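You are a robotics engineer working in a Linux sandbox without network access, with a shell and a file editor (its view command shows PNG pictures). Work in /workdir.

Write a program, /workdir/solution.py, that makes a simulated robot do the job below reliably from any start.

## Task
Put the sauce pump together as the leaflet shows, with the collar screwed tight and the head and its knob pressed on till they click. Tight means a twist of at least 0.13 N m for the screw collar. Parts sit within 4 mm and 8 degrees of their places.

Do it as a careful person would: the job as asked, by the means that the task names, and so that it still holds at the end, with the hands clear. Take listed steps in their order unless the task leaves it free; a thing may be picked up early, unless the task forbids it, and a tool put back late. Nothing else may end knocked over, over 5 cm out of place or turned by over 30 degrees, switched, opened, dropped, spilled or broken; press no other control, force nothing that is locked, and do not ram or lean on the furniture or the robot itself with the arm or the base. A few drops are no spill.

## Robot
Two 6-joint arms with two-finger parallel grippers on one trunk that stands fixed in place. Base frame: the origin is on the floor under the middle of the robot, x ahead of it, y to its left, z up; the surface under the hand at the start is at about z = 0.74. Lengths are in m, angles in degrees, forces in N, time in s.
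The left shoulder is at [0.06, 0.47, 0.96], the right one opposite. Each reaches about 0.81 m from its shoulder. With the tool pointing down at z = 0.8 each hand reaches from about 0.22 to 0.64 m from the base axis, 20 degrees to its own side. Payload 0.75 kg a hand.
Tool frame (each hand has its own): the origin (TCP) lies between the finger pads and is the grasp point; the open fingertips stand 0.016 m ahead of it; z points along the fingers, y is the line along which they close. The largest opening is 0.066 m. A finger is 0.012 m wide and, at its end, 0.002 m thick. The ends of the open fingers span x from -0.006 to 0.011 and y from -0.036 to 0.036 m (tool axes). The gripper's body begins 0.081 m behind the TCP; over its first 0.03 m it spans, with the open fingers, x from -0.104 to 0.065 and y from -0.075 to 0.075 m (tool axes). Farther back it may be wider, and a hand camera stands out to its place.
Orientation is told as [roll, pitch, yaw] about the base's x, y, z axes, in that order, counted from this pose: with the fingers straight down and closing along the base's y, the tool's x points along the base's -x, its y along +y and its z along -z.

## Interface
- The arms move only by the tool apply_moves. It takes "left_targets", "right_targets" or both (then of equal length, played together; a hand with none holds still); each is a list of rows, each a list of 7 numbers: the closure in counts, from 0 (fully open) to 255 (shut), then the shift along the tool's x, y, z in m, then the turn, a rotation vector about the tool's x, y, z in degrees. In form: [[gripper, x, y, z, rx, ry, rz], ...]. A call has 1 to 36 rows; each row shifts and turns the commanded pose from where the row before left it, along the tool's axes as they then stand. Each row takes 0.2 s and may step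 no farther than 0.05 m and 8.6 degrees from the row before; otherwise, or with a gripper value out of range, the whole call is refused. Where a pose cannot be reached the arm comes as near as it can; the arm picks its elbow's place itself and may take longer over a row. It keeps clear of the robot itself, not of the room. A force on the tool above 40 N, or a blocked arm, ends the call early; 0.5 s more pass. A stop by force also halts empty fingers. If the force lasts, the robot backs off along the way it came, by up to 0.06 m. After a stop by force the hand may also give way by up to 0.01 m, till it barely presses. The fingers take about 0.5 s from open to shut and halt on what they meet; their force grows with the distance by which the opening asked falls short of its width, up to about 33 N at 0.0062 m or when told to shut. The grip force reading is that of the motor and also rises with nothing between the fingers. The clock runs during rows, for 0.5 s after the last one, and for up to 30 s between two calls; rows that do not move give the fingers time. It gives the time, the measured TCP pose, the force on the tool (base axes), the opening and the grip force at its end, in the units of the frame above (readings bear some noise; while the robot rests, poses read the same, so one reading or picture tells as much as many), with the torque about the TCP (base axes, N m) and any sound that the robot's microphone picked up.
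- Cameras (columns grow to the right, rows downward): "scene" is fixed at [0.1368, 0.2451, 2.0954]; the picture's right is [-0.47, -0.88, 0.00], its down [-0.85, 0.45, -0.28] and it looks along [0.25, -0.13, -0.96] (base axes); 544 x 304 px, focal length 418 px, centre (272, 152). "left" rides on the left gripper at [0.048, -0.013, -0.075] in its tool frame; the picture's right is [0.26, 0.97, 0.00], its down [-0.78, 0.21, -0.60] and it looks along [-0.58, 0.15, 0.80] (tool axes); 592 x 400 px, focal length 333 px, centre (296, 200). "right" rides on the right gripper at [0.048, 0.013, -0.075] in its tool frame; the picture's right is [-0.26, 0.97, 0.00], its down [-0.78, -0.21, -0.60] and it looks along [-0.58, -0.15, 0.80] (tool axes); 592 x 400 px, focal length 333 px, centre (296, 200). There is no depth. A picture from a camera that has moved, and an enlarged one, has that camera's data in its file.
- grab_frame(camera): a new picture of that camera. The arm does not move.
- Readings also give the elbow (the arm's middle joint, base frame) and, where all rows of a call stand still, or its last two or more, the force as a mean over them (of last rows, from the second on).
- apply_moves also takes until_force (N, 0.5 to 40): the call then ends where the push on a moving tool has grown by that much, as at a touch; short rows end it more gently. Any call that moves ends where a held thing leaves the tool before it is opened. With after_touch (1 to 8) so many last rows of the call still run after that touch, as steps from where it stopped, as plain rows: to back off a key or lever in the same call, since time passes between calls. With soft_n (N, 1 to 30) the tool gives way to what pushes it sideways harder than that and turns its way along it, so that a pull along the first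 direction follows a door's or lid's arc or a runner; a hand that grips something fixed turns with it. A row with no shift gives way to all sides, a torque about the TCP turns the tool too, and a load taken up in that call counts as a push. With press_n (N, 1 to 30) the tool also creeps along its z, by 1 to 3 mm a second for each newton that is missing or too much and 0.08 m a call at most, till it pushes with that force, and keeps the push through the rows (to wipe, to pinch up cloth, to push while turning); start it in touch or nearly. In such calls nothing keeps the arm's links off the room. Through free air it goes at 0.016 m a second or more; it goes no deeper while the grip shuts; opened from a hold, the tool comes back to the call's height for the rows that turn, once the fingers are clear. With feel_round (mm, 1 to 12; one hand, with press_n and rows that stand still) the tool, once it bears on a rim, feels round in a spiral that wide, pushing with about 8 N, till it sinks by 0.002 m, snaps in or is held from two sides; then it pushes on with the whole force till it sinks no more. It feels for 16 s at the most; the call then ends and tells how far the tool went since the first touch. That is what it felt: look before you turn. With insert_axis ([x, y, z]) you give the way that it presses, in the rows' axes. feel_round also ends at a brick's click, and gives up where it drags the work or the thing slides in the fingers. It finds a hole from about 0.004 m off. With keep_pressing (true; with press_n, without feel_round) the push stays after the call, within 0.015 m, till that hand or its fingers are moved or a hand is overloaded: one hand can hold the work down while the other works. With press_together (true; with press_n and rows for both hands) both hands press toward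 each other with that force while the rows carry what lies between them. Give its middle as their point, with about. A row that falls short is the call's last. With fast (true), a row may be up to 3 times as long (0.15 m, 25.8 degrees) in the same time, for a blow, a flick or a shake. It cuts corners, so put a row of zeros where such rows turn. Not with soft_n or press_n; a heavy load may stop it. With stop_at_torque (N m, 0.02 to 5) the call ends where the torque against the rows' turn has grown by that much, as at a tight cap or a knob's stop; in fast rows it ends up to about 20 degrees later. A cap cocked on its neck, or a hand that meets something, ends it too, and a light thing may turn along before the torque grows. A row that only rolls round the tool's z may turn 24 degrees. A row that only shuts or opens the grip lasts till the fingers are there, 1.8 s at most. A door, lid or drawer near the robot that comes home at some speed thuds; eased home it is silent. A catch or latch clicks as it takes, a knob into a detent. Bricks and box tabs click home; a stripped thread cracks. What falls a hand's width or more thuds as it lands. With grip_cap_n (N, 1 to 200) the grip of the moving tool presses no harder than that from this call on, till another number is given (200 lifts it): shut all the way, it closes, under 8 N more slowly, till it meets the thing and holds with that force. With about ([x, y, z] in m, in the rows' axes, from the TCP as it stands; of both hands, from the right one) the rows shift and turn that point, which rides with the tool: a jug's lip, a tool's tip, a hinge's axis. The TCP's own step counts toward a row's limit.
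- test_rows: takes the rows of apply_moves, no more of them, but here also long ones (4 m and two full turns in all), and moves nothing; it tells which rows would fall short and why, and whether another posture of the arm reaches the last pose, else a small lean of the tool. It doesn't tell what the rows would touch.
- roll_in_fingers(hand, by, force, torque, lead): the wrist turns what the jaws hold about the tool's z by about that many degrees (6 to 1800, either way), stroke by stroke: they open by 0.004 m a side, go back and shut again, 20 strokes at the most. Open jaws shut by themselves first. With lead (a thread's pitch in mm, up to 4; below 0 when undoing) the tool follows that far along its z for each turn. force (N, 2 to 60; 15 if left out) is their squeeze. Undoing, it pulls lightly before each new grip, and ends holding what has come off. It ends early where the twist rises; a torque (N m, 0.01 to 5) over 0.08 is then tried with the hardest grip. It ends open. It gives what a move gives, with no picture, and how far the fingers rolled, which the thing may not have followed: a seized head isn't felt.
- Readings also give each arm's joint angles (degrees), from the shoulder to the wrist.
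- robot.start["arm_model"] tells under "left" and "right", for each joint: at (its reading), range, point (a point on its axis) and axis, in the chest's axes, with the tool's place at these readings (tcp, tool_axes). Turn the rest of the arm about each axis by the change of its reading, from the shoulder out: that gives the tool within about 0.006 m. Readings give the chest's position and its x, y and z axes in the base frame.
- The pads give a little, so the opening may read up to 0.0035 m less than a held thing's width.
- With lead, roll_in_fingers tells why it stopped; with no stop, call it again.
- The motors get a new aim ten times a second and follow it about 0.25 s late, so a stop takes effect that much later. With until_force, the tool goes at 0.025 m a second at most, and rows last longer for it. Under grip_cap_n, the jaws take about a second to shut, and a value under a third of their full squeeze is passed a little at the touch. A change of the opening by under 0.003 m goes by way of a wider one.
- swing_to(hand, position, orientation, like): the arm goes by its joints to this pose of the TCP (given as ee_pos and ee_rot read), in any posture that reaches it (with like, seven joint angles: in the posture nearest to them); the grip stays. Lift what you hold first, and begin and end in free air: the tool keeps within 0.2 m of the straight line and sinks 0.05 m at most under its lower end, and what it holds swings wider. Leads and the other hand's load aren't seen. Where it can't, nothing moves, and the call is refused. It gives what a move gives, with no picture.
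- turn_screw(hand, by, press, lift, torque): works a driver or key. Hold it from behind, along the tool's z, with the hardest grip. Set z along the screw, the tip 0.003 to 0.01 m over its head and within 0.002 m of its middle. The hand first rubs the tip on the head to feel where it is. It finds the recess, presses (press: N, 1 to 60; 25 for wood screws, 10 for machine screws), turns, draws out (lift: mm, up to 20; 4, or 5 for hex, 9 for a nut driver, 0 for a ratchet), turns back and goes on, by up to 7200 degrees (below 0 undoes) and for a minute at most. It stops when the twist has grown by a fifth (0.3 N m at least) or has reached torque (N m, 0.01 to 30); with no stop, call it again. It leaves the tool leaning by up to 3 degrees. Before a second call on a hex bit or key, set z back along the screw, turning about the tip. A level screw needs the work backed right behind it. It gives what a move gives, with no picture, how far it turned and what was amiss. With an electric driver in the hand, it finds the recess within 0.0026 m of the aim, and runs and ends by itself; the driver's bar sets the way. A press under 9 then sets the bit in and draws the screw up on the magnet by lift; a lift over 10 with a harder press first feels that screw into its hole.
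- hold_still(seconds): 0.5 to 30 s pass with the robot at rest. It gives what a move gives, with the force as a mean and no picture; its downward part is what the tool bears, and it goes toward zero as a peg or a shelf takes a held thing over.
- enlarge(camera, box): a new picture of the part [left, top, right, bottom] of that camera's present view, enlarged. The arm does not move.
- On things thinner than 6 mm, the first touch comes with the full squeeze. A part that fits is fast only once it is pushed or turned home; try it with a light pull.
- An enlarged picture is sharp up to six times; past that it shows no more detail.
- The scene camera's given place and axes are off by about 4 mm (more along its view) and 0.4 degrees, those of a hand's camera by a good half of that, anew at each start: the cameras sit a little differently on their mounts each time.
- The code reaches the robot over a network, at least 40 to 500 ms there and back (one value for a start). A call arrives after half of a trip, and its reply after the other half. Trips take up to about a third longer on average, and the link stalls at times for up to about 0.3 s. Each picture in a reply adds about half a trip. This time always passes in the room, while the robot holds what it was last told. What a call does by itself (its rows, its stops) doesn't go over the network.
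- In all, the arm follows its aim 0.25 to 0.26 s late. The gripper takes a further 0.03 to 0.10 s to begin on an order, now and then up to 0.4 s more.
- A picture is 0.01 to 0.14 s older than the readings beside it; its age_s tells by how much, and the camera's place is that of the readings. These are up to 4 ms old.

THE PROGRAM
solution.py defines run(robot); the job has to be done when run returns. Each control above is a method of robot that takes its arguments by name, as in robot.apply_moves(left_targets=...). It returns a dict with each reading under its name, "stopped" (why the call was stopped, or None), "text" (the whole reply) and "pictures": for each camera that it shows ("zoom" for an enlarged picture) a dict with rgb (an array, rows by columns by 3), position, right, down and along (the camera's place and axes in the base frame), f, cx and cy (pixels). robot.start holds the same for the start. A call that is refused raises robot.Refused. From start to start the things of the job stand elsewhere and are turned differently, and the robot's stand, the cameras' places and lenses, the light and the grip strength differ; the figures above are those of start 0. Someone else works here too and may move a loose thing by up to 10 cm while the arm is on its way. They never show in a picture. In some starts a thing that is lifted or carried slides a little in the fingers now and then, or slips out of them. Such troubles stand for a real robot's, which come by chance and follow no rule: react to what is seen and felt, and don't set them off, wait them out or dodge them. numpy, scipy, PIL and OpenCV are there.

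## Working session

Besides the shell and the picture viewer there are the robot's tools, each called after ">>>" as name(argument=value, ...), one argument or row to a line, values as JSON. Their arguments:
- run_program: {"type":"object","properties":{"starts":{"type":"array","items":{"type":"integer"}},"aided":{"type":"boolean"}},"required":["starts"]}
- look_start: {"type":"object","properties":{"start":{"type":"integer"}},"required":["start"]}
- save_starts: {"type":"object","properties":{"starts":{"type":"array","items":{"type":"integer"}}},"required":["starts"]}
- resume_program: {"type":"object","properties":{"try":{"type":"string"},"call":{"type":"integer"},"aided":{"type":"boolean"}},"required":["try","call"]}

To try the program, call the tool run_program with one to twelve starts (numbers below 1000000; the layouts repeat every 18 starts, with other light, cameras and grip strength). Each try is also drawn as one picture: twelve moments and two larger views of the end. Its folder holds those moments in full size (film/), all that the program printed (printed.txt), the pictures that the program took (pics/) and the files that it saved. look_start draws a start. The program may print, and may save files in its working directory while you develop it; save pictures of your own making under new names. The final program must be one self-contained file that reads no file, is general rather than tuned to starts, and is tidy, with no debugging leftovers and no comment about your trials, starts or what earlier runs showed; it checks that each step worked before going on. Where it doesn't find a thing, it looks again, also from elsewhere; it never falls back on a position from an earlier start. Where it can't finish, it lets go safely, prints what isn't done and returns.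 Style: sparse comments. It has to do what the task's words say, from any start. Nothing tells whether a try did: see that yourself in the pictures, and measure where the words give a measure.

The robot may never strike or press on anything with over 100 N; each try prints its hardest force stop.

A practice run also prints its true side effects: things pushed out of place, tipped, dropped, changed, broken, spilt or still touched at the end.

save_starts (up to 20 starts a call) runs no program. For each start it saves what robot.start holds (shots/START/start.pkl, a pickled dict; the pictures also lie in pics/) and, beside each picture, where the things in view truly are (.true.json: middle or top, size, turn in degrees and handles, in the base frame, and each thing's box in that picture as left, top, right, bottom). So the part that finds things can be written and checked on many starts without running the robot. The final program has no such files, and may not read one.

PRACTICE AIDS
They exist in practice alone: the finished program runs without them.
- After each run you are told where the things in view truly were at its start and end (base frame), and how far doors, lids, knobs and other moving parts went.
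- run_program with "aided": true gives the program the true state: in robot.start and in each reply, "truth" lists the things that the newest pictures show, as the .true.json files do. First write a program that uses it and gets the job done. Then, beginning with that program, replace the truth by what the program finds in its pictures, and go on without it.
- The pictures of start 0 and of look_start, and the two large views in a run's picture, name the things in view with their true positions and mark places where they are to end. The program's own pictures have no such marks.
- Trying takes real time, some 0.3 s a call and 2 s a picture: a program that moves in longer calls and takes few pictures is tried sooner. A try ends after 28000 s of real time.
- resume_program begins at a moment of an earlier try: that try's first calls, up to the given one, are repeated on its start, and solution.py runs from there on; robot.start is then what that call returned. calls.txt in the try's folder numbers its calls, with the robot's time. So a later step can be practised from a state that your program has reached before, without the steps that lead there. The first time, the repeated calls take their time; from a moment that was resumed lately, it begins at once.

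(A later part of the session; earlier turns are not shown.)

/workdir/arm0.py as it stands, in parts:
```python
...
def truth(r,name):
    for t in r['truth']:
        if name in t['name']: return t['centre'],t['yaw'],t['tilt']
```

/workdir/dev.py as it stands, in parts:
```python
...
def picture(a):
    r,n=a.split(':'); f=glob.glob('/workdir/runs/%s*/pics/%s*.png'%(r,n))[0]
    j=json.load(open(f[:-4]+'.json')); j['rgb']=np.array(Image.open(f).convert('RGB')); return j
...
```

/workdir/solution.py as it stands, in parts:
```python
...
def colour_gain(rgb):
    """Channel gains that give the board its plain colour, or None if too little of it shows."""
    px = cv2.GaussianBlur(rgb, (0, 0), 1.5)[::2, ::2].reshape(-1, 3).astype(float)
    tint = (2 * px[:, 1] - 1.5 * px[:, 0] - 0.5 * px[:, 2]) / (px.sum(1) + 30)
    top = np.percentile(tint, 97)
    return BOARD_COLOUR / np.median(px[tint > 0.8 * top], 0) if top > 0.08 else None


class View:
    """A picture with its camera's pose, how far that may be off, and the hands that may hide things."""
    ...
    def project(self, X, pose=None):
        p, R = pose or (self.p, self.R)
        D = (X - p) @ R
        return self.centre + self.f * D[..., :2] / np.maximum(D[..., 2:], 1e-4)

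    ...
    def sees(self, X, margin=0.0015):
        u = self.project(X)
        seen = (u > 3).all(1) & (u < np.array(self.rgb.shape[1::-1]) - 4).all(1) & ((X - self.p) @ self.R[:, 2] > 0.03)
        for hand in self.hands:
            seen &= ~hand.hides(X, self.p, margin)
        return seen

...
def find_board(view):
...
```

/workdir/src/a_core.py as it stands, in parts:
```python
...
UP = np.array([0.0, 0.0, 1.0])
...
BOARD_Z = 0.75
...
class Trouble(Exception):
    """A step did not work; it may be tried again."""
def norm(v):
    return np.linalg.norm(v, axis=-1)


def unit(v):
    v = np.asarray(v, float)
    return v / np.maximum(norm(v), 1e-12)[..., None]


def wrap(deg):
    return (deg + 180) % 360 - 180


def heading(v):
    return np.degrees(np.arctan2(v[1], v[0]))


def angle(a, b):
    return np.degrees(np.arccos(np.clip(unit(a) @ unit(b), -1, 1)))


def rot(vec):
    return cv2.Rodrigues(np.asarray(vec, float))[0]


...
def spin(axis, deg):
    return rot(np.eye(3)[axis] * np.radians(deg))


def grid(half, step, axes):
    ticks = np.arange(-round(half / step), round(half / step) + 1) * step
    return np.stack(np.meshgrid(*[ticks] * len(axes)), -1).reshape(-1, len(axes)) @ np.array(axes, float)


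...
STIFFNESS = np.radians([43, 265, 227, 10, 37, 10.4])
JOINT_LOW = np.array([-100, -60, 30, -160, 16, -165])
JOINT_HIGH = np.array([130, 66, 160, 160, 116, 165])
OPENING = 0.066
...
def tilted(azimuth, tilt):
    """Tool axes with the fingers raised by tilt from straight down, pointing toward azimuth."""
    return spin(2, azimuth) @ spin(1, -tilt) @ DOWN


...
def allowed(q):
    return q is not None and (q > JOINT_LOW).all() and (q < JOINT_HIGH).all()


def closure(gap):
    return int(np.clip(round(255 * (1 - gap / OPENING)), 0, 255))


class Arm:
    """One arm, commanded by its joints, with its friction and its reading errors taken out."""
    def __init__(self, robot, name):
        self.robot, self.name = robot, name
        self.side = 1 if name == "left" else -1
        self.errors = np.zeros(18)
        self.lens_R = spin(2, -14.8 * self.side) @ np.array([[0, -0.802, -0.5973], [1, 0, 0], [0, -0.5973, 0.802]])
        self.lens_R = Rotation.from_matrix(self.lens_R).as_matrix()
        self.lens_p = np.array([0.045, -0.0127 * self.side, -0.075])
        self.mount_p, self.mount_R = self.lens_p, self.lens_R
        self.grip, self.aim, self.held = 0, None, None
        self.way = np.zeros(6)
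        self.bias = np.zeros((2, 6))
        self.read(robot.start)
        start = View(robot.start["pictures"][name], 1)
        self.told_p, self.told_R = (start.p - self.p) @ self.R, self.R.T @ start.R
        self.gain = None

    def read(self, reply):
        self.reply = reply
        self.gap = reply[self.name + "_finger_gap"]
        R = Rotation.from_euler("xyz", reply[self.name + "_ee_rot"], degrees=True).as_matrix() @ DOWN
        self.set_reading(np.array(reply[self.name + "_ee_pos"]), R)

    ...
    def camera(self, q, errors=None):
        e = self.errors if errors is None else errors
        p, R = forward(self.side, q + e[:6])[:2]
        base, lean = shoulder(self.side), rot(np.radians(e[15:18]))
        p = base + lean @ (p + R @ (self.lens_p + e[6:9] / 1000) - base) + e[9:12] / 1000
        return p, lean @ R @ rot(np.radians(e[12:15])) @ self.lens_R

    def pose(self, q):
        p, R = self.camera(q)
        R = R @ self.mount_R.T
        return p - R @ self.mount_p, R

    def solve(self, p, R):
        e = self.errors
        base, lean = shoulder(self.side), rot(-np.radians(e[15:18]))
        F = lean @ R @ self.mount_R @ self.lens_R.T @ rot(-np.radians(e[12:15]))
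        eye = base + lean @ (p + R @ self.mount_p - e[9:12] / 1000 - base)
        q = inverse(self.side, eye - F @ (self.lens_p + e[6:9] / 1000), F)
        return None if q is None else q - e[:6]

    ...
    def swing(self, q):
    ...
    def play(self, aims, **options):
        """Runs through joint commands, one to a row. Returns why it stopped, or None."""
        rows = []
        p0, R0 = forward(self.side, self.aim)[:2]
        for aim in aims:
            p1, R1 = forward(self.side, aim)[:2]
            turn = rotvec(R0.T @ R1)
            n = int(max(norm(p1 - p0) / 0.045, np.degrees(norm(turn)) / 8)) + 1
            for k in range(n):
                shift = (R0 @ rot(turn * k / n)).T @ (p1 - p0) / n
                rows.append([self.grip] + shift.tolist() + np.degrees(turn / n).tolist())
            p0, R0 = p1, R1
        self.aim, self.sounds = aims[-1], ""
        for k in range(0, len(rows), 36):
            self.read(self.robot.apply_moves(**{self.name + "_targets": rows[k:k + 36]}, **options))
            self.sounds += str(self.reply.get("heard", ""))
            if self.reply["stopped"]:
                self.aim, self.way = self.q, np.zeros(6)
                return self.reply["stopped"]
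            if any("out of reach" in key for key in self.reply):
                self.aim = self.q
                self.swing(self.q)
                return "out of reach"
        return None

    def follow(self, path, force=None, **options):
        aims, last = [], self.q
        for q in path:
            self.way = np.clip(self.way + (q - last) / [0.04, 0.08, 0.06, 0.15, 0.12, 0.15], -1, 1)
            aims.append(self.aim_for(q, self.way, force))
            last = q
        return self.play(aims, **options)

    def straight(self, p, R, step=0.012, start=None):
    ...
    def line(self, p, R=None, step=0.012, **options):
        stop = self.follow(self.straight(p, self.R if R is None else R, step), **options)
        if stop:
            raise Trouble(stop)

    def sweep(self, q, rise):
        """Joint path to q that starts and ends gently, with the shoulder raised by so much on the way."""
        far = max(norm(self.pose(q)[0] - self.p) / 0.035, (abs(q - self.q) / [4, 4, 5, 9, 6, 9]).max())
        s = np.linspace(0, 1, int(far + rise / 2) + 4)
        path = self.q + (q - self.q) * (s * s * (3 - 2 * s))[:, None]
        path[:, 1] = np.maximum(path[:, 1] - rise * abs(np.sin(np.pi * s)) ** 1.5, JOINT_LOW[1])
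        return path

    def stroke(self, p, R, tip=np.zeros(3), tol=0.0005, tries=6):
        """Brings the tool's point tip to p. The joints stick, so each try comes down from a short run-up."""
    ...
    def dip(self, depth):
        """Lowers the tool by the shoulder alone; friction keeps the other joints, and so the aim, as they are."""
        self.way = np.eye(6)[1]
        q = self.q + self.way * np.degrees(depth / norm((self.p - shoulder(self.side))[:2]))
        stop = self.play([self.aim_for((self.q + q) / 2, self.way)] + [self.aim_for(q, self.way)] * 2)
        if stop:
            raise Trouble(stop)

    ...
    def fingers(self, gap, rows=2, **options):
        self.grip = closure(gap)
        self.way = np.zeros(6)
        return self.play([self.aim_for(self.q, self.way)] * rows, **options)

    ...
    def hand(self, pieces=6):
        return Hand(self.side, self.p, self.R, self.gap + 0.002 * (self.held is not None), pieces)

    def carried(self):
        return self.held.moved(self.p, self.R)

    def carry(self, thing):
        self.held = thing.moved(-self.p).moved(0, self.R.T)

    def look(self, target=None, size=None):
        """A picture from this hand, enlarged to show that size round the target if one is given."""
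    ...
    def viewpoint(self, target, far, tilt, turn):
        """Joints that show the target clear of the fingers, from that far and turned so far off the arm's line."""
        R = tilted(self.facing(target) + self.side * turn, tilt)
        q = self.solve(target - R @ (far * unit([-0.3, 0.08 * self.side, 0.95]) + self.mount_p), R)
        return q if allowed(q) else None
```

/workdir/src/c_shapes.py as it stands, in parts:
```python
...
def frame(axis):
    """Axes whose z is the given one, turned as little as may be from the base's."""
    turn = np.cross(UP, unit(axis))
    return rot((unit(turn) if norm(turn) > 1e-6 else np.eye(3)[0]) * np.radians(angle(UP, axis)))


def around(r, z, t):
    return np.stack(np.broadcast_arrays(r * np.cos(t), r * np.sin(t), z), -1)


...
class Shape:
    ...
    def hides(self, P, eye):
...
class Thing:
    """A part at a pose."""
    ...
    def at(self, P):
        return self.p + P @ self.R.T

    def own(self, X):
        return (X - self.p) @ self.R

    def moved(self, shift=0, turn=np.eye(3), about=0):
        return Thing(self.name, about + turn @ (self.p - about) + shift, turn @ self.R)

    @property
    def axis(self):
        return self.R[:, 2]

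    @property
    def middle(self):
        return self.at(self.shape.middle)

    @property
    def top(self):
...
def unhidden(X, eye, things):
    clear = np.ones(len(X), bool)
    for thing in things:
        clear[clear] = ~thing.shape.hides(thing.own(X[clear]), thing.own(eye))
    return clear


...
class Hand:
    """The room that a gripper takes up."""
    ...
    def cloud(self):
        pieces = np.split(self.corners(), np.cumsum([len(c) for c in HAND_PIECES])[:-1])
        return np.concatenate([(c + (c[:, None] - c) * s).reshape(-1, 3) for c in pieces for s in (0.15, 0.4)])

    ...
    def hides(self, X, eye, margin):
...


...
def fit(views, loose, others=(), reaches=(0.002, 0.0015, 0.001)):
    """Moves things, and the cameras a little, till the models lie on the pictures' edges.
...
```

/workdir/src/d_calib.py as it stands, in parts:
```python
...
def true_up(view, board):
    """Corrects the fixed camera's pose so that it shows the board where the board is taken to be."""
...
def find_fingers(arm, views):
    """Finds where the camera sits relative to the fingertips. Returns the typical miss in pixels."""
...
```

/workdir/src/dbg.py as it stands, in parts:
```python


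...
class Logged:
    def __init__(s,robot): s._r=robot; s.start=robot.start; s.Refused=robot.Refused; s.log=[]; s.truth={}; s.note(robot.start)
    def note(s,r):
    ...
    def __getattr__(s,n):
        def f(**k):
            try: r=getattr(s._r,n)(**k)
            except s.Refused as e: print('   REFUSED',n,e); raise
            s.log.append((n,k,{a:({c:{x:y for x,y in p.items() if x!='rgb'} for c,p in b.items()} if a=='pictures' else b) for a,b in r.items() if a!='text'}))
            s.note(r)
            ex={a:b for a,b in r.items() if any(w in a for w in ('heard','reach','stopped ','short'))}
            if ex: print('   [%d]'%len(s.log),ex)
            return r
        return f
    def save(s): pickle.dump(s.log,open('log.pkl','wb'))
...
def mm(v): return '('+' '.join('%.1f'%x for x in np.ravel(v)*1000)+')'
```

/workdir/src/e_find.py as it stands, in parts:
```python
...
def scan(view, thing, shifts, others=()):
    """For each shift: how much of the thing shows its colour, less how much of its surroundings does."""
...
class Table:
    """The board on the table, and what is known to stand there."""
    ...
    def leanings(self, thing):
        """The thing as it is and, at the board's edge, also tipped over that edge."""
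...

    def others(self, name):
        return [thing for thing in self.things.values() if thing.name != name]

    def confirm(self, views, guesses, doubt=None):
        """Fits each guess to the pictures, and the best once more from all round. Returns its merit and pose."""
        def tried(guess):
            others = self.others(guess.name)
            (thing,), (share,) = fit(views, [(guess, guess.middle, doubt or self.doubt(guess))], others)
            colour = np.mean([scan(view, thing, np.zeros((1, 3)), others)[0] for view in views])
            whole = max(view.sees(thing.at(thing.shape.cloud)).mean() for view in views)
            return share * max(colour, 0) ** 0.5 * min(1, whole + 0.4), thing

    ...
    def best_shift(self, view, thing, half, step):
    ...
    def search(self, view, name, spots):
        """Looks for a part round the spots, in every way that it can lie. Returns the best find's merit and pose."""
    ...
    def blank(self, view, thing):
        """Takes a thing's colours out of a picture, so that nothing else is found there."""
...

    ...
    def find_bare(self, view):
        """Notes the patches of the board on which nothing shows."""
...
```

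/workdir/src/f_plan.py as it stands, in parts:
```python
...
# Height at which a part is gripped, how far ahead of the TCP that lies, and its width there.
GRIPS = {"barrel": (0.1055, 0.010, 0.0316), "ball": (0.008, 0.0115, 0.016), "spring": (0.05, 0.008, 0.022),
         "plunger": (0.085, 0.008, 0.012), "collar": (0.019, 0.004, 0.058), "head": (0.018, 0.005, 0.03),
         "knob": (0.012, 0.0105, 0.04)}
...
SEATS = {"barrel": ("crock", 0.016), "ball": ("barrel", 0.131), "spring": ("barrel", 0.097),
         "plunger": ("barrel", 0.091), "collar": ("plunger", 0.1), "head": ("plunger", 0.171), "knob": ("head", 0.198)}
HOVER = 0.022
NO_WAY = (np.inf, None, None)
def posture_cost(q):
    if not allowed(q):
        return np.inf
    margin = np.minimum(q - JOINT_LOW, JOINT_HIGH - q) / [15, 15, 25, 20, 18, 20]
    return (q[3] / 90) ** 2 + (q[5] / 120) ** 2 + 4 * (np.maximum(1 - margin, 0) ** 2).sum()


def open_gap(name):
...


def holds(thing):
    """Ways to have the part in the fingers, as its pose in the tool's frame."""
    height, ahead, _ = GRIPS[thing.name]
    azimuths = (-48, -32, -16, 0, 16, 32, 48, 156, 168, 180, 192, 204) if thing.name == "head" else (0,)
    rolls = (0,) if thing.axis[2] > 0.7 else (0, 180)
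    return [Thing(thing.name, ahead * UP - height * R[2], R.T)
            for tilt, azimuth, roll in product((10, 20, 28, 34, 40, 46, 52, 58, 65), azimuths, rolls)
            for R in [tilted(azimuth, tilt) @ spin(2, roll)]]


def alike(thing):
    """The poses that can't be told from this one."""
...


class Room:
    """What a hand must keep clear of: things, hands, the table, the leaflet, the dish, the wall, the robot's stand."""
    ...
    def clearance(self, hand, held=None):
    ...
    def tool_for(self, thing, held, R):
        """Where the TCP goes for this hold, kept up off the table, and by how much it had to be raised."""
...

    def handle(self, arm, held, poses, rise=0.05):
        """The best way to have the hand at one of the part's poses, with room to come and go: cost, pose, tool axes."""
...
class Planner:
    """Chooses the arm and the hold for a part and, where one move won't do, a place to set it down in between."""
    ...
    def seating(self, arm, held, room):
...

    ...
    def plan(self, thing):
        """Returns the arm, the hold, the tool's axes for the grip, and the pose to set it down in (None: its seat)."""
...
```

```bash
cd /workdir && python3 - <<'EOF'
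p='src/a_core.py'; s=open(p).read()
s=s.replace("JOINT_LOW = np.array([-100, -60, 30, -160, 16, -165])","JOINT_LOW = np.array([-100, -60, 26, -160, 9, -165])")
s=s.replace('''            self.read(self.robot.apply_moves(**{self.name + "_targets": rows[k:k + 36]}, **options))
''','''            self.read(self.robot.apply_moves(**{self.name + "_targets": rows[k:k + 36]}, **options))
''')
s=s.replace("        self.grip, self.aim, self.held = 0, None, None\n","        self.grip, self.aim, self.held, self.sounds = 0, None, None, \"\"\n")
s=s.replace('''        self.aim, self.sounds = aims[-1], ""
''','''        self.aim = aims[-1]
''')
open(p,'w').write(s)
p='src/f_plan.py'; s=open(p).read()
s=s.replace("[15, 15, 25, 20, 18, 20]","[15, 15, 28, 20, 26, 20]")
s=s.replace("product((10, 20, 28, 34, 40, 46, 52, 58, 65), azimuths, rolls)","product((10, 20, 27, 32, 37, 42, 47, 52, 58, 65), azimuths, rolls)")
s=s.replace('''"spring": (0.05, 0.008, 0.022)''','''"spring": (0.052, 0.008, 0.022)''')
open(p,'w').write(s)
EOF
cat > src/g_job.py <<'EOF'


# ---------------------------------------------------------------- the job

PARK = np.array([0.0, -42, 135, 0, 75, 0])
ORDER = ("barrel", "ball", "spring", "plunger", "collar", "head", "knob")
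UNSEEN = ("ball", "spring")
# Height over the crock's foot at which a part ends.
HOME = {"barrel": 0.016, "plunger": 0.088, "collar": 0.1, "head": 0.171, "knob": 0.198}
TIGHT = 0.091


class Job:
    def __init__(self, robot):
        self.robot = robot
        self.arms = [Arm(robot, "left"), Arm(robot, "right")]
        self.table = self.planner = self.things = None

    # ---- getting about

    def other(self, arm):
        return self.arms[arm is self.arms[0]]

    def room(self, arm):
        other = self.other(arm)
        return Room(self.table, [*self.things.values()] + ([other.carried()] if other.held else []), [other.hand()])

    def travel(self, arm, q):
        """Goes to the joints q by the lowest path that keeps clear."""
        if not allowed(q):
            raise Trouble("the %s arm does not reach" % arm.name)
        room, best = self.room(arm), NO_WAY
        for rise in (0, 7, 14, 22, 32):
            path = arm.sweep(q, rise)
            hands = [Hand(arm.side, *arm.pose(k), arm.gap) for k in path]
            clear, P = np.array([room.clearance(hand, arm.held) for hand in hands]), np.array([hand.p for hand in hands])
            need = np.minimum(clear[0] + 0.3 * norm(P - P[0]), clear[-1] + 0.3 * norm(P - P[-1])).clip(max=0.035)
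            best = min(best, ((need - clear).max(), path), key=first)
            if best[0] < 0.005:
                break
        self.lack = best[0]
        stop = arm.follow([*best[1][1:], q])
        self.other(arm).read(arm.reply)
        if stop:
            raise Trouble(stop)

    def park(self, arm):
        if arm.aim is None or self.table is None:
            arm.swing(PARK)
        elif abs(arm.q - PARK).max() > 4:
            self.travel(arm, PARK)

    def outlooks(self, arm, target, points, hiding, fars, tilts, turns):
        """Postures from which this arm's camera shows the points, the best first: cost, joints, line of sight."""
        room, found = self.room(arm), []
        for far, tilt, turn in product(fars, tilts, turns):
            q = arm.viewpoint(target, far, tilt, turn)
            if q is not None and room.clearance(Hand(arm.side, *arm.pose(q), OPENING)) > 0.035:
                eye = arm.camera(q)[0]
                shown = unhidden(points, eye, hiding) & ~self.other(arm).hand().hides(points, eye, 0.002)
                cost = 0.2 * posture_cost(q) + 3 * (1 - shown.mean()) + 6 * abs(far - fars[0]) + abs(tilt - tilts[0]) / 40
                found.append((cost + abs(turn - turns[0]) / 200, q, target - eye))
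        if not found:
            raise Trouble("the %s arm finds no place to look from" % arm.name)
        return sorted(found, key=first)

    # ---- looking round

    def overview(self):
        """The fixed camera's picture, with the work area pieced together from enlargements."""
        for arm in self.arms:
            self.park(arm)
        whole = self.robot.grab_frame(camera="scene")["pictures"]["scene"]
        gain = colour_gain(whole["rgb"])
        if self.table is None:
            board = None if gain is None else find_board(View(whole, gain))
            if board is None:
                raise Trouble("the board is not in sight")
            self.table = Table(board)
            self.things, self.planner = self.table.things, Planner(self.table, self.arms)
        size = np.array(whole["rgb"].shape[1::-1])
        tile = size // 4
        area = np.array(list(product(np.linspace(-0.27, 0.17, 12), np.linspace(-0.42, 0.4, 20), (0.74, 0.8))))
        u = np.clip(View(whole, 1).project(area + np.append(self.table.board[:2], 0)), 0, size - 1)
        low = u.min(0).astype(int)
        rgb = cv2.resize(whole["rgb"], None, fx=4, fy=4)
        for x, y in np.minimum(low + np.unique((u - low) // tile, axis=0).astype(int) * tile, size - tile).tolist():
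            area = [x, y, x + int(tile[0]), y + int(tile[1])]
            zoom = self.robot.enlarge(camera="scene", box=area)["pictures"]["zoom"]["rgb"]
            rgb[4 * y:4 * area[3], 4 * x:4 * area[2]] = cv2.resize(zoom, (4 * tile).tolist())
        view = View(dict(whole, rgb=rgb, **{k: 4 * whole[k] for k in ("f", "cx", "cy")}), 1 if gain is None else gain)
        true_up(view, self.table.board)
        return view

    def survey(self):
        """Finds the crock and all loose parts from above."""
        view, table = self.overview(), self.table
        table.find_bare(view)
        lost = []
        for name in ("crock", "knob", "ball", "collar", "barrel", "plunger", "head", "spring"):
            if name in table.stack[1:] or any(arm.held and arm.held.name == name for arm in self.arms):
                continue
            if name in self.things and table.confirm([view], [self.things[name]])[0] > 0.5:
                table.blank(view, self.things[name])
            else:
                lost.append(name)
        for name in lost:
            for seated in table.stack[1:]:
                if seated in self.things:
                    table.blank(view, self.things[seated])
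            merit, thing = table.search(view, name, table.spots())
            if merit > 0.4:
                table.note(thing)
                table.blank(view, thing)
        if "crock" not in self.things:
            raise Trouble("the crock is not in sight")

    def hunt(self, name):
        """Looks for a part with the hands' cameras, all over the table."""
        for arm in self.arms:
            self.park(self.other(arm))
            for x, y in ((-0.2, 0.3), (0.06, 0.3), (0.08, 0.08), (-0.18, 0.08)):
                spot = np.append(self.table.board[:2] + [x, y * arm.side], BOARD_Z)
                self.travel(arm, self.outlooks(arm, spot, spot[None], [], (0.4, 0.33), (10, 0, 20, 30), (0, -25, 25))[0][1])
                merit, thing = self.table.search(arm.look(), name, spot + grid(0.16, 0.08, np.eye(3)[:2]))
                if merit > 0.5:
                    return self.table.note(thing)
        raise Trouble("the %s is nowhere to be seen" % name)

    def calibrate(self, arm):
        """Shows the arm's camera the board and the crock from several sides."""
        board, crock, views = np.append(self.table.board[:2], BOARD_Z), self.things["crock"], []
        self.park(self.other(arm))
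        arm.grip = 0
        for target, far, tilt, turn in ((board + [-0.12, 0.3 * arm.side, 0], 0.33, 0, -10),
                                        (board + [0.12, 0.28 * arm.side, 0], 0.35, 15, 10),
                                        (crock.middle, 0.32, 25, -45), (crock.middle, 0.27, 30, -10),
                                        (crock.middle, 0.32, 25, 40), (crock.middle, 0.45, 20, 5)):
            postures = [arm.viewpoint(target, far, tilt + more, turn) for more in range(0, 33, 8)]
            postures = [q for q in postures if q is not None and arm.pose(q)[0][2] > 0.92]
            if postures:
                self.travel(arm, postures[0])
                views.append(arm.look())
                if len(views) == 2:
                    arm.fingers(0.02, 3)
                    narrow = arm.look()
                    arm.grip = 0
        misses = calibrate(arm, views, self.table.board, crock), find_fingers(arm, [views[1], narrow])
        arm.read(arm.reply)
        self.misses = misses
        if max(misses) > 1.5:
            raise Trouble("the %s arm could not be calibrated" % arm.name)
        return views

    def sight(self, arm, name, earlier=()):
        """Updates a loose part's pose from a new picture. Returns the pictures that show it there."""
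        table, thing = self.table, self.things[name]
        view = arm.look(thing.middle, 0.06 + 2 * thing.shape.size)
        if earlier:
            view.doubt = np.zeros(6)
        merit, found = table.confirm([view], [thing] + table.leanings(table.best_shift(view, thing, 0.012, 0.002)[1]))
        if merit < 0.4:
            view, earlier = arm.look(), ()
            merit, found = table.search(view, name, thing.middle + grid(0.08, 0.08, np.eye(3)[:2]))
            if merit < 0.4:
                table.mistaken.append((name, self.things.pop(name).middle))
                raise Trouble("the %s is not where it was" % name)
        elif earlier and norm(found.middle - thing.middle) < 0.008:
            doubt = np.maximum(table.doubt(found), [0, 0, 1.5, 0, 0, 0])
            merit, found = table.confirm([*earlier, view], [thing] + table.leanings(found), doubt)
        else:
            earlier = ()
        self.things[name], self.merit = found, merit
        return [*earlier, view]

    # ---- picking up

    def pick(self, name):
        """Takes the part up. Returns the arm and the pose to set it down in, or None if it can go to its seat."""
        if name not in self.things:
            self.hunt(name)
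        looker, views = None, ()
        for _ in range(7):
            arm, held, R, goal = self.planner.plan(self.things[name])
            self.park(self.other(arm))
            before, room = self.things[name], self.planner.room(name)
            if looker is not arm:
                looker, arm.grip = arm, 0
                points = before.at(before.shape.cloud[::5])
                self.travel(arm, self.outlooks(arm, before.middle, points, self.table.others(name), (0.26, 0.32),
                                               (15, 5, 25, 35, 45), (-12, 12, -36, 36))[0][1])
                views = self.sight(arm, name)
                continue
            arm.grip = closure(open_gap(name))
            self.travel(arm, arm.solve(room.tool_for(before, held, R)[0] - 0.05 * R[:, 2] + 0.01 * UP, R))
            views = self.sight(arm, name, views[-1:])
            thing = self.things[name]
            if norm(thing.middle - before.middle) < 0.006 and thing.turn_from(before) < 6:
                self.grasp(arm, thing, room.tool_for(thing, held, R)[0], R)
                return arm, goal
        raise Trouble("the %s does not stay put" % name)

    def grasp(self, arm, thing, p, R):
        arm.line(p + 0.012 * UP, R)
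        arm.stroke(p, R, tol=0.0008)
        arm.fingers(0, 4, grip_cap_n=200)
        if not -0.006 < arm.gap - GRIPS[thing.name][2] < 0.003:
            raise Trouble("the fingers closed to %.0f mm on the %s" % (1000 * arm.gap, thing.name))
        arm.carry(self.things.pop(thing.name))
        point, axis = arm.held.at(GRIPS[thing.name][0] * UP), arm.held.axis
        arm.held = arm.held.moved([0, -point[1], 0], rot(np.cross(axis, unit(axis * [1, 0, 1]))), point)
        self.lift(arm)

    def lift(self, arm):
        """Raises the hand till what it holds is free."""
        rise = 0.05
        if arm.held and norm((arm.carried().p - self.things["crock"].p)[:2]) < 0.04:
            top = max(thing.top[2] for name, thing in self.things.items() if name in self.table.stack)
            rise = max(top + HOVER - arm.carried().p[2], 0.005)
        arm.line(arm.p + rise * UP, step=0.008)

    # ---- setting down

    def watch(self, watcher, holder, points):
        middle = (points.min(0) + points.max(0)) / 2
        view = watcher.look(middle, 1.9 * norm(points - middle).max())
        view.hands.append(holder.hand())
        return view

    def find_crock(self, views, others=()):
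        crock = self.things["crock"]
        (crock,), (share,) = fit(views, [(crock, crock.top, [2, 2, 0.3, 0.1, 0.1, 0])],
                                 [self.things[n] for n in self.table.stack[1:] if n in self.things] + [*others],
                                 (0.004, 0.002, 0.001))
        self.crock_share = share
        if share < 0.3:
            raise Trouble("the crock is not where it was")
        self.table.note(crock)

    def find_in_hand(self, arm, views):
        """Finds the held part, which may have slid or turned between the fingers."""
        name = arm.held.name
        thing, pivot = arm.carried(), arm.carried().at(GRIPS[name][0] * UP)
        shifts, guesses = grid(0.014, 0.002, arm.R.T[::2]), []
        for turn in range(-30, 31, 5) if name != "ball" else (0,):
            turned = thing.moved(0, rot(arm.R[:, 1] * np.radians(turn)), pivot)
            score = sum(scan(view, turned, shifts) for view in views) - 3 * norm(shifts) - abs(turn) / 500
            guesses.append((score.max(), turned.moved(shifts[score.argmax()])))
        guesses = [thing] + [guess for _, guess in sorted(guesses, key=first, reverse=True)[:4]]
        merit, found = self.table.confirm(views, guesses, [3, 3, 3, 3, 3, 3 * (name == "head")])
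        self.merit = merit
        if merit < 0.25:
            raise Trouble("the %s does not show in the fingers" % name)
        arm.carry(found)

    def measure(self, arm, views, doubt):
        """Fits the held part and what it goes on to the same pictures. Returns how well the part fits."""
        name, crock = arm.held.name, self.things["crock"]
        target = self.things[SEATS[name][0]]
        loose = [(arm.carried(), arm.carried().middle, np.array([1, 1, 1, 1, 1, name == "head"]) * doubt),
                 (crock, crock.top, [0.5, 0.5, 0.2, 0.1, 0.1, 0])]
        if target is not crock:
            lean = 0.3 if target.name == "barrel" else doubt / 2
            loose.append((target, target.top, [doubt / 2, doubt / 2, 0.5, lean, lean, doubt * (target.name == "head")]))
        rest = [self.things[n] for n in self.table.stack[1:] if n in self.things and n != target.name]
        (held, *fixed), shares = fit(views, loose, rest)
        arm.carry(held)
        self.things.update({thing.name: thing for thing in fixed})
        self.shares = shares
        return shares[0]

    def install(self, arm, nudge):
        """Lines the held part up over its seat, watched by the other hand, and lowers it."""
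        name, watcher = arm.held.name, self.other(arm)
        on = SEATS[name][0]
        cost, _, R = self.planner.seating(arm, arm.held, self.planner.room(name))
        if cost == np.inf:
            raise Trouble("the %s can't be set in as it is held" % name)
        self.travel(arm, arm.solve(self.things[on].top + (HOVER + 0.02) * UP - R @ arm.held.p, R))
        arm.line(self.things[on].top + HOVER * UP - R @ arm.held.p, R)
        arm.rest()
        mouth, load = self.things[on].top, arm.carried()
        frame_points = np.r_[load.at(load.shape.corners), mouth + around(0.04, -0.02, np.arange(6)),
                             self.things["crock"].top[None] - 0.02 * UP]
        points = np.r_[load.at(load.shape.cloud[load.shape.cloud[:, 2] < 0.015][::2]), mouth + around(0.012, 0, np.arange(40))]
        watcher.grip = 0
        spots = self.outlooks(watcher, frame_points.mean(0), points, [], (0.25, 0.3, 0.36, 0.42), (36, 28, 20, 44),
                              (0, -15, 15, -30, 30, -45, 45))[:50]
        pair = min(product(spots, spots), key=lambda k: 0.8 * k[0][0] + k[1][0] - min(angle(k[0][2], k[1][2]), 50) / 25)
        views = []
        for _, q, _ in pair:
            self.travel(watcher, q)
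            views.append(self.watch(watcher, arm, frame_points))
        self.find_crock(views, [load])
        views.append(arm.look())
        self.find_in_hand(arm, views)
        self.measure(arm, views, 2)
        self.pair = pair

        aside = nudge * unit(pair[1][2] * [1, 1, 0])
        for k in range(5):
            if name != "ball":
                R = frame(R @ arm.held.axis).T @ R
            aim = self.things[on].top + 0.004 * UP + aside
            if k == 0:
                arm.line(aim + 0.008 * UP - R @ arm.held.p, R)
            arm.stroke(aim, R, arm.held.p)
            arm.rest()
            view = self.watch(watcher, arm, frame_points)
            arm.read(self.robot.hold_still(seconds=0.5))
            if self.measure(arm, [view], 0.8) < 0.3:
                raise Trouble("the %s has slid in the fingers" % name)
            miss = arm.carried().p - self.things[on].top - aside
            self.miss = miss
            if norm(miss[:2]) < (0.0025 if name == "ball" else 0.0006 + 0.0002 * k):
                break
        self.lower(arm, R)
        self.let_go(arm)
        self.check(name, watcher, frame_points)

    def lower(self, arm, R):
        name = arm.held.name
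        if name == "ball":
            return
        mouth, seat = self.things[SEATS[name][0]].top, self.planner.seat(name).p
        arm.sounds = ""
        arm.dip(arm.carried().p[2] - mouth[2] + 0.007)
        if arm.carried().p[2] > mouth[2] - 0.0025:
            raise Trouble("the %s does not go in" % name)
        if name == "collar":
            arm.line(mouth - 0.045 * UP - R @ arm.held.p, R, 0.005)
        elif name != "barrel":
            seat[:2] = mouth[:2]
        clicks = name in ("head", "knob")
        for force in (0, 2, 4, 7) + (10, 14, 18) * clicks:
            if clicks and arm.sounds:
                return
            arm.line(seat - 0.001 * UP - R @ arm.held.p, R, 0.005, force=-force * UP)
            left = arm.carried().p[2] - seat[2]
            if left < (-0.004 if clicks else 0.0015):
                return
        if left > 0.008:
            raise Trouble("the %s is stuck %.0f mm above its seat" % (name, 1000 * left))

    def let_go(self, arm):
        thing = arm.carried()
        arm.rest()
        arm.fingers(open_gap(thing.name), 3)
        arm.held, self.things[thing.name] = None, thing
        self.back_off(arm)

    def back_off(self, arm):
        arm.line(arm.p + 0.03 * UP - 0.015 * arm.R[:, 2])
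        arm.line(arm.p + 0.02 * UP - 0.05 * arm.R[:, 2], step=0.025)

    def check(self, name, watcher, frame_points):
        """Makes sure that a part which was let go sits in its place."""
        table, released = self.table, self.things.pop(name)
        view = self.watch(watcher, self.other(watcher), frame_points)
        self.find_crock([view], [] if name in UNSEEN else [released])
        if name in UNSEEN:
            merit, thing = table.confirm([view], [released], [2, 2, 8, 2, 2, 0])
            stuck = merit > 0.5 and thing.top[2] > self.things["barrel"].top[2] + 0.005
        else:
            seat = Thing(name, self.things["crock"].p + HOME[name] * UP, frame(released.axis).T @ released.R)
            guesses = [seat.moved(k * 0.003 * UP) for k in range(-2, 7)] + [released]
            merit, thing = table.confirm([view], guesses, [0.7, 0.7, 3, 1, 1, 8 * (name == "head")])
            if merit < 0.3:
                raise Trouble("the %s is not on the pump" % name)
            high = thing.p[2] - seat.p[2]
            stuck = high > (0.008 if name == "collar" else 0.003)
            self.high = high
        self.merit = merit
        if stuck or name not in UNSEEN:
            self.things[name] = thing
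        if stuck:
            raise Trouble("the %s stands too high" % name)
        table.stack.append(name)

    def set_down(self, arm, goal):
        name = arm.held.name
        cost, _, R = self.planner.room(name).handle(arm, arm.held, alike(goal))
        if cost == np.inf:
            raise Trouble("the %s can't be set down as it is held" % name)
        self.travel(arm, arm.solve(goal.p + 0.04 * UP - R @ arm.held.p, R))
        self.find_in_hand(arm, [arm.look()])
        if name != "ball":
            R = frame(R @ arm.held.axis).T @ R
        arm.line(goal.p + 0.012 * UP - R @ arm.held.p, R)
        arm.stroke(goal.p + 0.004 * UP, R, arm.held.p, tol=0.0015)
        arm.dip(arm.carried().p[2] - goal.p[2] + 0.0015)
        self.let_go(arm)
        self.things[name] = Thing(name, np.append(self.things[name].p[:2], goal.p[2]), goal.R)

    # ---- screwing

    def wrench_path(self, arm, middle, tilt, azimuths):
        return [arm.solve(middle - GRIPS["collar"][1] * R[:, 2], R) for R in (tilted(a, tilt) for a in azimuths)]

    def widest_turn(self):
        """The arm, the lean and the range of headings with which the collar can be turned farthest in one stroke."""
        room, middle, best = self.planner.room("collar"), self.things["collar"].at(GRIPS["collar"][0] * UP), NO_WAY
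        for arm, tilt in product(self.arms, range(30, 56, 5)):
            azimuths = arm.facing(middle) + np.arange(60, -61, -3)
            costs = np.array([[posture_cost(q) for q in self.wrench_path(arm, middle + dz * UP, tilt, azimuths)]
                              for dz in (-0.012, 0.015)]).max(0)
            for k in np.nonzero(costs < np.inf)[0]:
                costs[k] += max(1 - room.clearance(Hand(arm.side, middle - 0.01 * UP, tilted(azimuths[k], tilt), OPENING))
                                / 0.008, 0) * 20
            for i, n in product(range(len(costs)), range(8, 30)):
                if i + n < len(costs):
                    best = min(best, (costs[i:i + n + 1].max() / 3 + 90 / n, arm, (tilt, azimuths[i], azimuths[i + n])), key=first)
        if best[0] == np.inf:
            raise Trouble("no arm can turn the collar")
        return best[1], *best[2]

    def screw(self):
        """Turns the collar down stroke by stroke, with a light grip, till the twist rises at the bottom."""
        arm, tilt, start, end = self.widest_turn()
        self.park(self.other(arm))
        arm.grip, R, point, turned = 0, tilted(start, tilt), GRIPS["collar"][0] * UP, 0
        self.travel(arm, self.wrench_path(arm, self.things["collar"].at(point) + 0.05 * UP - 0.03 * R[:, 2], tilt, [start])[0])
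        arm.line(self.things["collar"].at(point) + 0.025 * UP - 0.01 * R[:, 2], R)
        while turned < 1500:
            view, collar = arm.look(), self.things["collar"]
            view.doubt = np.zeros(6)
            merit, found = self.table.confirm([view], [collar], [2, 2, 1.5, 0.5, 0.5, 0])
            if merit < 0.3:
                raise Trouble("the collar is not where it was")
            self.table.note(self.things["crock"].moved((found.p - collar.p) * [1, 1, 0]))
            self.things["collar"] = Thing("collar", found.p)
            middle, high = found.p + point, found.p[2] - self.things["crock"].p[2] - TIGHT
            arm.line(middle - GRIPS["collar"][1] * R[:, 2], R, 0.005)
            arm.fingers(0, 2, grip_cap_n=6)
            if abs(arm.gap - 0.056) > 0.004:
                raise Trouble("the fingers closed to %.0f mm on the collar" % (1000 * arm.gap))
            path = self.wrench_path(arm, middle - 0.0005 * UP, tilt, np.linspace(start, end, int((start - end) / 2.6) + 1))
            stop = arm.follow(path, force=-(4 if high < 0.011 else 6) * UP, stop_at_torque=0.17)
            reached = start + wrap(heading(arm.R[:, 2]) - start)
            turned += start - reached
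            self.stroked(arm, merit, high, turned, stop)
            arm.rest()
            arm.fingers(OPENING, 2)
            if stop and "torque" in stop and high < 0.003:
                arm.fingers(OPENING, 1, grip_cap_n=200)
                return self.back_off(arm)
            above = middle + 0.015 * UP
            path = arm.straight(arm.p + 0.015 * UP, arm.R, 0.008)
            path += self.wrench_path(arm, above, tilt, np.linspace(reached, start, int(abs(start - reached) / 7) + 2))
            stop = arm.follow(path + path[-1:])
            if stop:
                raise Trouble(stop)
        raise Trouble("the collar does not tighten")

    def stroked(self, *args):
        pass

    # ---- the spout

    def read_label(self, view):
        """The heading of the crock's front, which is the middle of its lettering."""
        turn, z = np.meshgrid(np.arange(100, 260, 0.5), np.arange(0.01, 0.062, 0.001))
        crock = self.things["crock"]
        X = crock.p + around(0.06, z, np.radians(turn))
        r, g, _ = np.moveaxis(view.at(view.rgb, view.project(X)), 2, 0)
        facing = (unit(view.p - X) * around(1, 0, np.radians(turn))).sum(2) > 0.15
        ink = turn[(r - g > 0.12 * (r + g)) & facing & view.sees(X.reshape(-1, 3)).reshape(turn.shape)]
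        ends = np.percentile(ink, [1, 99]) if len(ink) > 100 else (0, 0)
        self.ends = ends
        return np.mean(ends) if 50 < ends[1] - ends[0] < 80 else None

    def face_crock(self):
        """Looks at the pump from the front. Returns the arm that looked."""
        crock, arm = self.things["crock"], self.arms[0]
        self.park(self.other(arm))
        arm.grip = 0
        label = crock.p + around(0.061, 0.035, np.radians(np.arange(145, 216, 5)))
        spots = self.outlooks(arm, crock.top, label, [], (0.3, 0.36), (30, 20, 40), (45, 35, 55, 25))
        self.travel(arm, min(spots, key=lambda k: k[0] + abs(heading(k[2])) / 20)[1])
        view = arm.look(crock.top, 0.26)
        self.find_crock([view])
        front = self.read_label(view)
        if front is not None:
            self.planner.front = front
        return view

    def spout_error(self):
        view, head = self.face_crock(), self.things["head"]
        turned = [head.moved(0, spin(2, yaw), head.p) for yaw in range(-60, 61, 6)]
        merit, head = self.table.confirm([view], turned, [0.5, 0.5, 1, 0.5, 0.5, 6])
        if merit < 0.3:
            raise Trouble("the head does not show")
        self.things["head"], self.merit = head, merit
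        return wrap(self.planner.front - heading(head.R[:, 0]))

    def aim_spout(self):
        """Swings the spout to the front by closing the fingers on it where it should be."""
        for _ in range(5):
            error, head = self.spout_error(), self.things["head"]
            if abs(error) < 2.5:
                return
            way = heading(head.R[:, 0]) + np.clip(error, -24, 24)
            point = head.p + around(0.052, 0.021, np.radians(way))
            arm, R = min(((arm, tilted(way + 180, tilt)) for arm in self.arms for tilt in range(20, 50, 5)),
                         key=lambda k: sum(posture_cost(k[0].solve(point + dz * UP, k[1])) for dz in (0, 0.06)))
            self.park(self.other(arm))
            p = point - 0.008 * R[:, 2]
            self.travel(arm, arm.solve(p + 0.05 * UP, R))
            arm.line(p + 0.012 * UP, R)
            arm.stroke(p, R, tol=0.001)
            for gap in (0.05, 0.035, 0.022, 0.01):
                arm.fingers(gap, 1)
            arm.fingers(0.04, 2)
            self.back_off(arm)
        raise Trouble("the spout does not stay at the front")

    # ---- the whole

    def withdraw(self):
        """Gets both hands clear after a step has failed, keeping hold of a part that is still in the fingers."""
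        for arm in self.arms:
            if arm.held and abs(arm.gap - GRIPS[arm.held.name][2]) > 0.007:
                arm.held = None
            if arm.aim is not None and self.table and abs(arm.q - PARK).max() > 4:
                if not arm.held and arm.grip:
                    arm.fingers(min(arm.gap + 0.02, OPENING), 3)
                try:
                    self.lift(arm)
                except Trouble as trouble:
                    print(trouble)

    def persist(self, step, *args, tries=4):
        for k in range(tries):
            try:
                if k:
                    self.withdraw()
                    self.survey()
                return step(*args)
            except Trouble as trouble:
                print("trouble:", trouble)
                if k == tries - 1:
                    raise

    def prepare(self):
        if "crock" not in (self.things or {}):
            self.survey()
        for arm in self.arms:
            if not arm.errors.any():
                self.calibrate(arm)

    def fit_part(self, name):
        while name not in self.table.stack:
            arm, goal = next(((arm, None) for arm in self.arms if arm.held), None) or self.pick(name)
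            if goal:
                self.set_down(arm, goal)
            else:
                self.install(arm, 0)

    def assemble(self):
        self.persist(self.prepare)
        for name in ORDER:
            self.persist(self.fit_part, name)
            if name == "collar":
                self.persist(self.screw)
                self.persist(self.face_crock)
        self.persist(self.aim_spout)
        for arm in self.arms:
            self.park(arm)


def run(robot):
    job = Job(robot)
    try:
        job.assemble()
    except Trouble as trouble:
        print("not done:", trouble)
EOF
python3 - <<'EOF'
p='/workdir/src/e_find.py'; s=open(p).read()
s=s.replace('''    def others(self, name):''','''    def note(self, thing):
        """Keeps a thing's new pose; what is built on the crock goes along with it."""
        if thing.name == "crock" and "crock" in self.things:
            shift = (thing.p - self.things["crock"].p) * [1, 1, 0]
            self.things.update({n: t.moved(shift) for n, t in self.things.items() if n in self.stack})
        else:
            self.things[thing.name] = thing

    def others(self, name):''')
s=s.replace("doubt or self.doubt(guess)","self.doubt(guess) if doubt is None else doubt")
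open(p,'w').write(s)
p='/workdir/src/c_shapes.py'; s=open(p).read()
s=s.replace('''    @property
    def axis(self):''','''    def turn_from(self, other):
        """The angle between two poses, as far as it shows."""
        return max(angle(self.R[:, k], other.R[:, k]) for k in {"head": (0, 2)}.get(self.name, (2,)))

    @property
    def axis(self):''')
open(p,'w').write(s)
EOF
cat > src/zdebug.py <<'EOF'


import traceback
def say(job,*a): print('[%d p%d]'%(len(job.robot.log),job.robot.pics),*a,flush=True)
def tru(job,thing):
    t=job.robot.truth.get(thing.name)
    if t is None: return 'no truth'
    c=thing.middle+thing.R[:,0]*.033*(thing.name=='head')
    return 'err%s tilt %.0f/%.0f'%(mm(c-t['centre']),angle(thing.axis,UP),t['tilt'])+(' yaw %.0f/%.0f'%(heading(thing.R[:,0]),wrap(t['yaw']-90)) if thing.name=='head' else '')
def rel(job,a,b):
    T=job.robot.truth
    if a not in T or b not in T: return '?'
    def c(n):
        t=T[n]; s=np.radians(t['yaw']-90); return np.array(t['centre'])-.033*(n=='head')*np.array([np.cos(s),np.sin(s),0])
    return mm(c(a)-c(b))+' t%.0f'%T[a]['tilt']
Plain=Job
class Job(Plain):
    def survey(s):
        Plain.survey(s); say(s,'survey',' '.join(n[:3]+(mm(t.middle+t.R[:,0]*.033*(n=='head')-s.robot.truth[n]['centre']) if n in s.robot.truth else mm(t.middle)) for n,t in s.things.items()))
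    def calibrate(s,arm):
        v=Plain.calibrate(s,arm); say(s,'cal',arm.name,np.round(s.misses,2),np.round(arm.errors[:6],1)); return v
    def travel(s,arm,q):
        Plain.travel(s,arm,q)
        if s.lack>.005: say(s,'  LACK %.0f'%(s.lack*1000))
    def sight(s,arm,name,earlier=()):
        v=Plain.sight(s,arm,name,earlier); say(s,' sight',name,arm.name,len(v),'%.2f'%s.merit,tru(s,s.things[name])); return v
    def grasp(s,arm,thing,p,R):
        Plain.grasp(s,arm,thing,p,R); say(s,' grasp',thing.name,'tilt %.0f cost %.1f gap %.1f'%(angle(arm.held.axis,-UP),s.planner.cost,arm.gap*1000),np.round(arm.q))
    def find_in_hand(s,arm,views):
        b=arm.held; Plain.find_in_hand(s,arm,views); say(s,' in hand %.2f'%s.merit,mm(arm.held.middle-b.middle),'%.1f'%arm.held.turn_from(b),tru(s,arm.carried()))
    def measure(s,arm,views,doubt):
        r=Plain.measure(s,arm,views,doubt); n=arm.held.name; on=SEATS[n][0]
        say(s,' measure',np.round(s.shares,2),'tip',mm(arm.carried().p-s.things[on].top),'mid',mm(arm.carried().middle-s.things[on].middle),'t%.1f'%angle(arm.carried().axis,UP),'true',rel(s,n,on)); return r
    def lower(s,arm,R):
        try: Plain.lower(s,arm,R)
        finally: say(s,' lowered',arm.held.name,mm(arm.carried().p-s.planner.seat(arm.held.name).p),arm.reply[arm.name+'_wrist_force'],arm.sounds,'sep %.0f'%angle(s.pair[0][2],s.pair[1][2]))
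    def check(s,name,w,f):
        s.high=0
        try: Plain.check(s,name,w,f)
        finally: say(s,'CHECK',name,'%.2f high %.1f'%(s.merit,s.high*1000),'true',rel(s,name,'crock'),'crock %.2f'%s.crock_share,tru(s,s.things['crock']))
    def set_down(s,arm,goal):
        Plain.set_down(s,arm,goal); say(s,' set down',goal.name,goal.p)
    def widest_turn(s):
        r=Plain.widest_turn(s); say(s,' turn',r[0].name,np.round(r[1:])); return r
    def stroked(s,arm,merit,high,turned,stop):
        T=s.robot.truth
        say(s,' stroke %.2f high %.1f turned %.0f gap %.1f m %.2f'%(merit,high*1000,turned,arm.gap*1000,arm.reply[arm.name+'_moment'][2]),(stop or '')[30:50],tru(s,s.things['collar']),*([T['collar']['centre'],T['crock']['yaw']] if 'collar' in T else []))
    def face_crock(s):
        v=Plain.face_crock(s); say(s,' front %.1f'%s.planner.front,np.round(s.ends),s.robot.truth.get('crock',{}).get('yaw')); return v
    def spout_error(s):
        e=Plain.spout_error(s); say(s,' spout %.1f %.2f'%(e,s.merit),tru(s,s.things['head'])); return e
plain_run=run
def run(robot):
    robot=Logged(robot); t0=_time.time(); c0=_time.process_time()
    try: plain_run(robot)
    except Exception: traceback.print_exc(file=__import__('sys').stdout)
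    finally:
        robot.save(); print('END calls',len(robot.log),'pics',robot.pics,'real %.0f cpu %.0f'%(_time.time()-t0,_time.process_time()-c0))
EOF
python3 - <<'EOF'
p='/workdir/src/dbg.py'; s=open(p).read()
s=s.replace("s.log=[]; s.truth={};","s.log=[]; s.truth={}; s.pics=0;")
s=s.replace("            s.note(r)\n","            s.note(r); s.pics+=len(r.get('pictures',{}))\n")
s=s.replace("if ex: print('   [%d]'%len(s.log),ex)","if ex: print('   [%d]'%len(s.log),str(ex)[:130])")
open(p,'w').write(s)
EOF
cat > mk.sh <<'EOF'
#!/bin/bash
cd /workdir
if [ "$1" = final ]; then cat src/[a-y]_*.py > solution.py; else cat src/[a-y]_*.py src/dbg.py src/zdebug.py > solution.py; fi
python3 -m py_compile solution.py && wc -l solution.py
EOF
chmod +x mk.sh; ./mk.sh; python3 -m pyflakes solution.py 2>&1 | head; grep -n "pictures" runs/026_start1/calls.txt | head -3; sed -n 1,6p runs/026_start1/calls.txt | cut -c1-200; ls runs/026_start1/pics | head -8 | tr '\n' ' '
```

```text
1793 solution.py
python3.13: No module named pyflakes
1 1.6 s swing_to
2 3.8 s swing_to
3 3.9 s grab_frame
4 4.1 s enlarge
5 4.2 s enlarge
6 4.3 s enlarge
000_left.json 000_left.png 000_right.json 000_right.png 000_scene.json 000_scene.png 003_scene.json 003_scene.png 
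```

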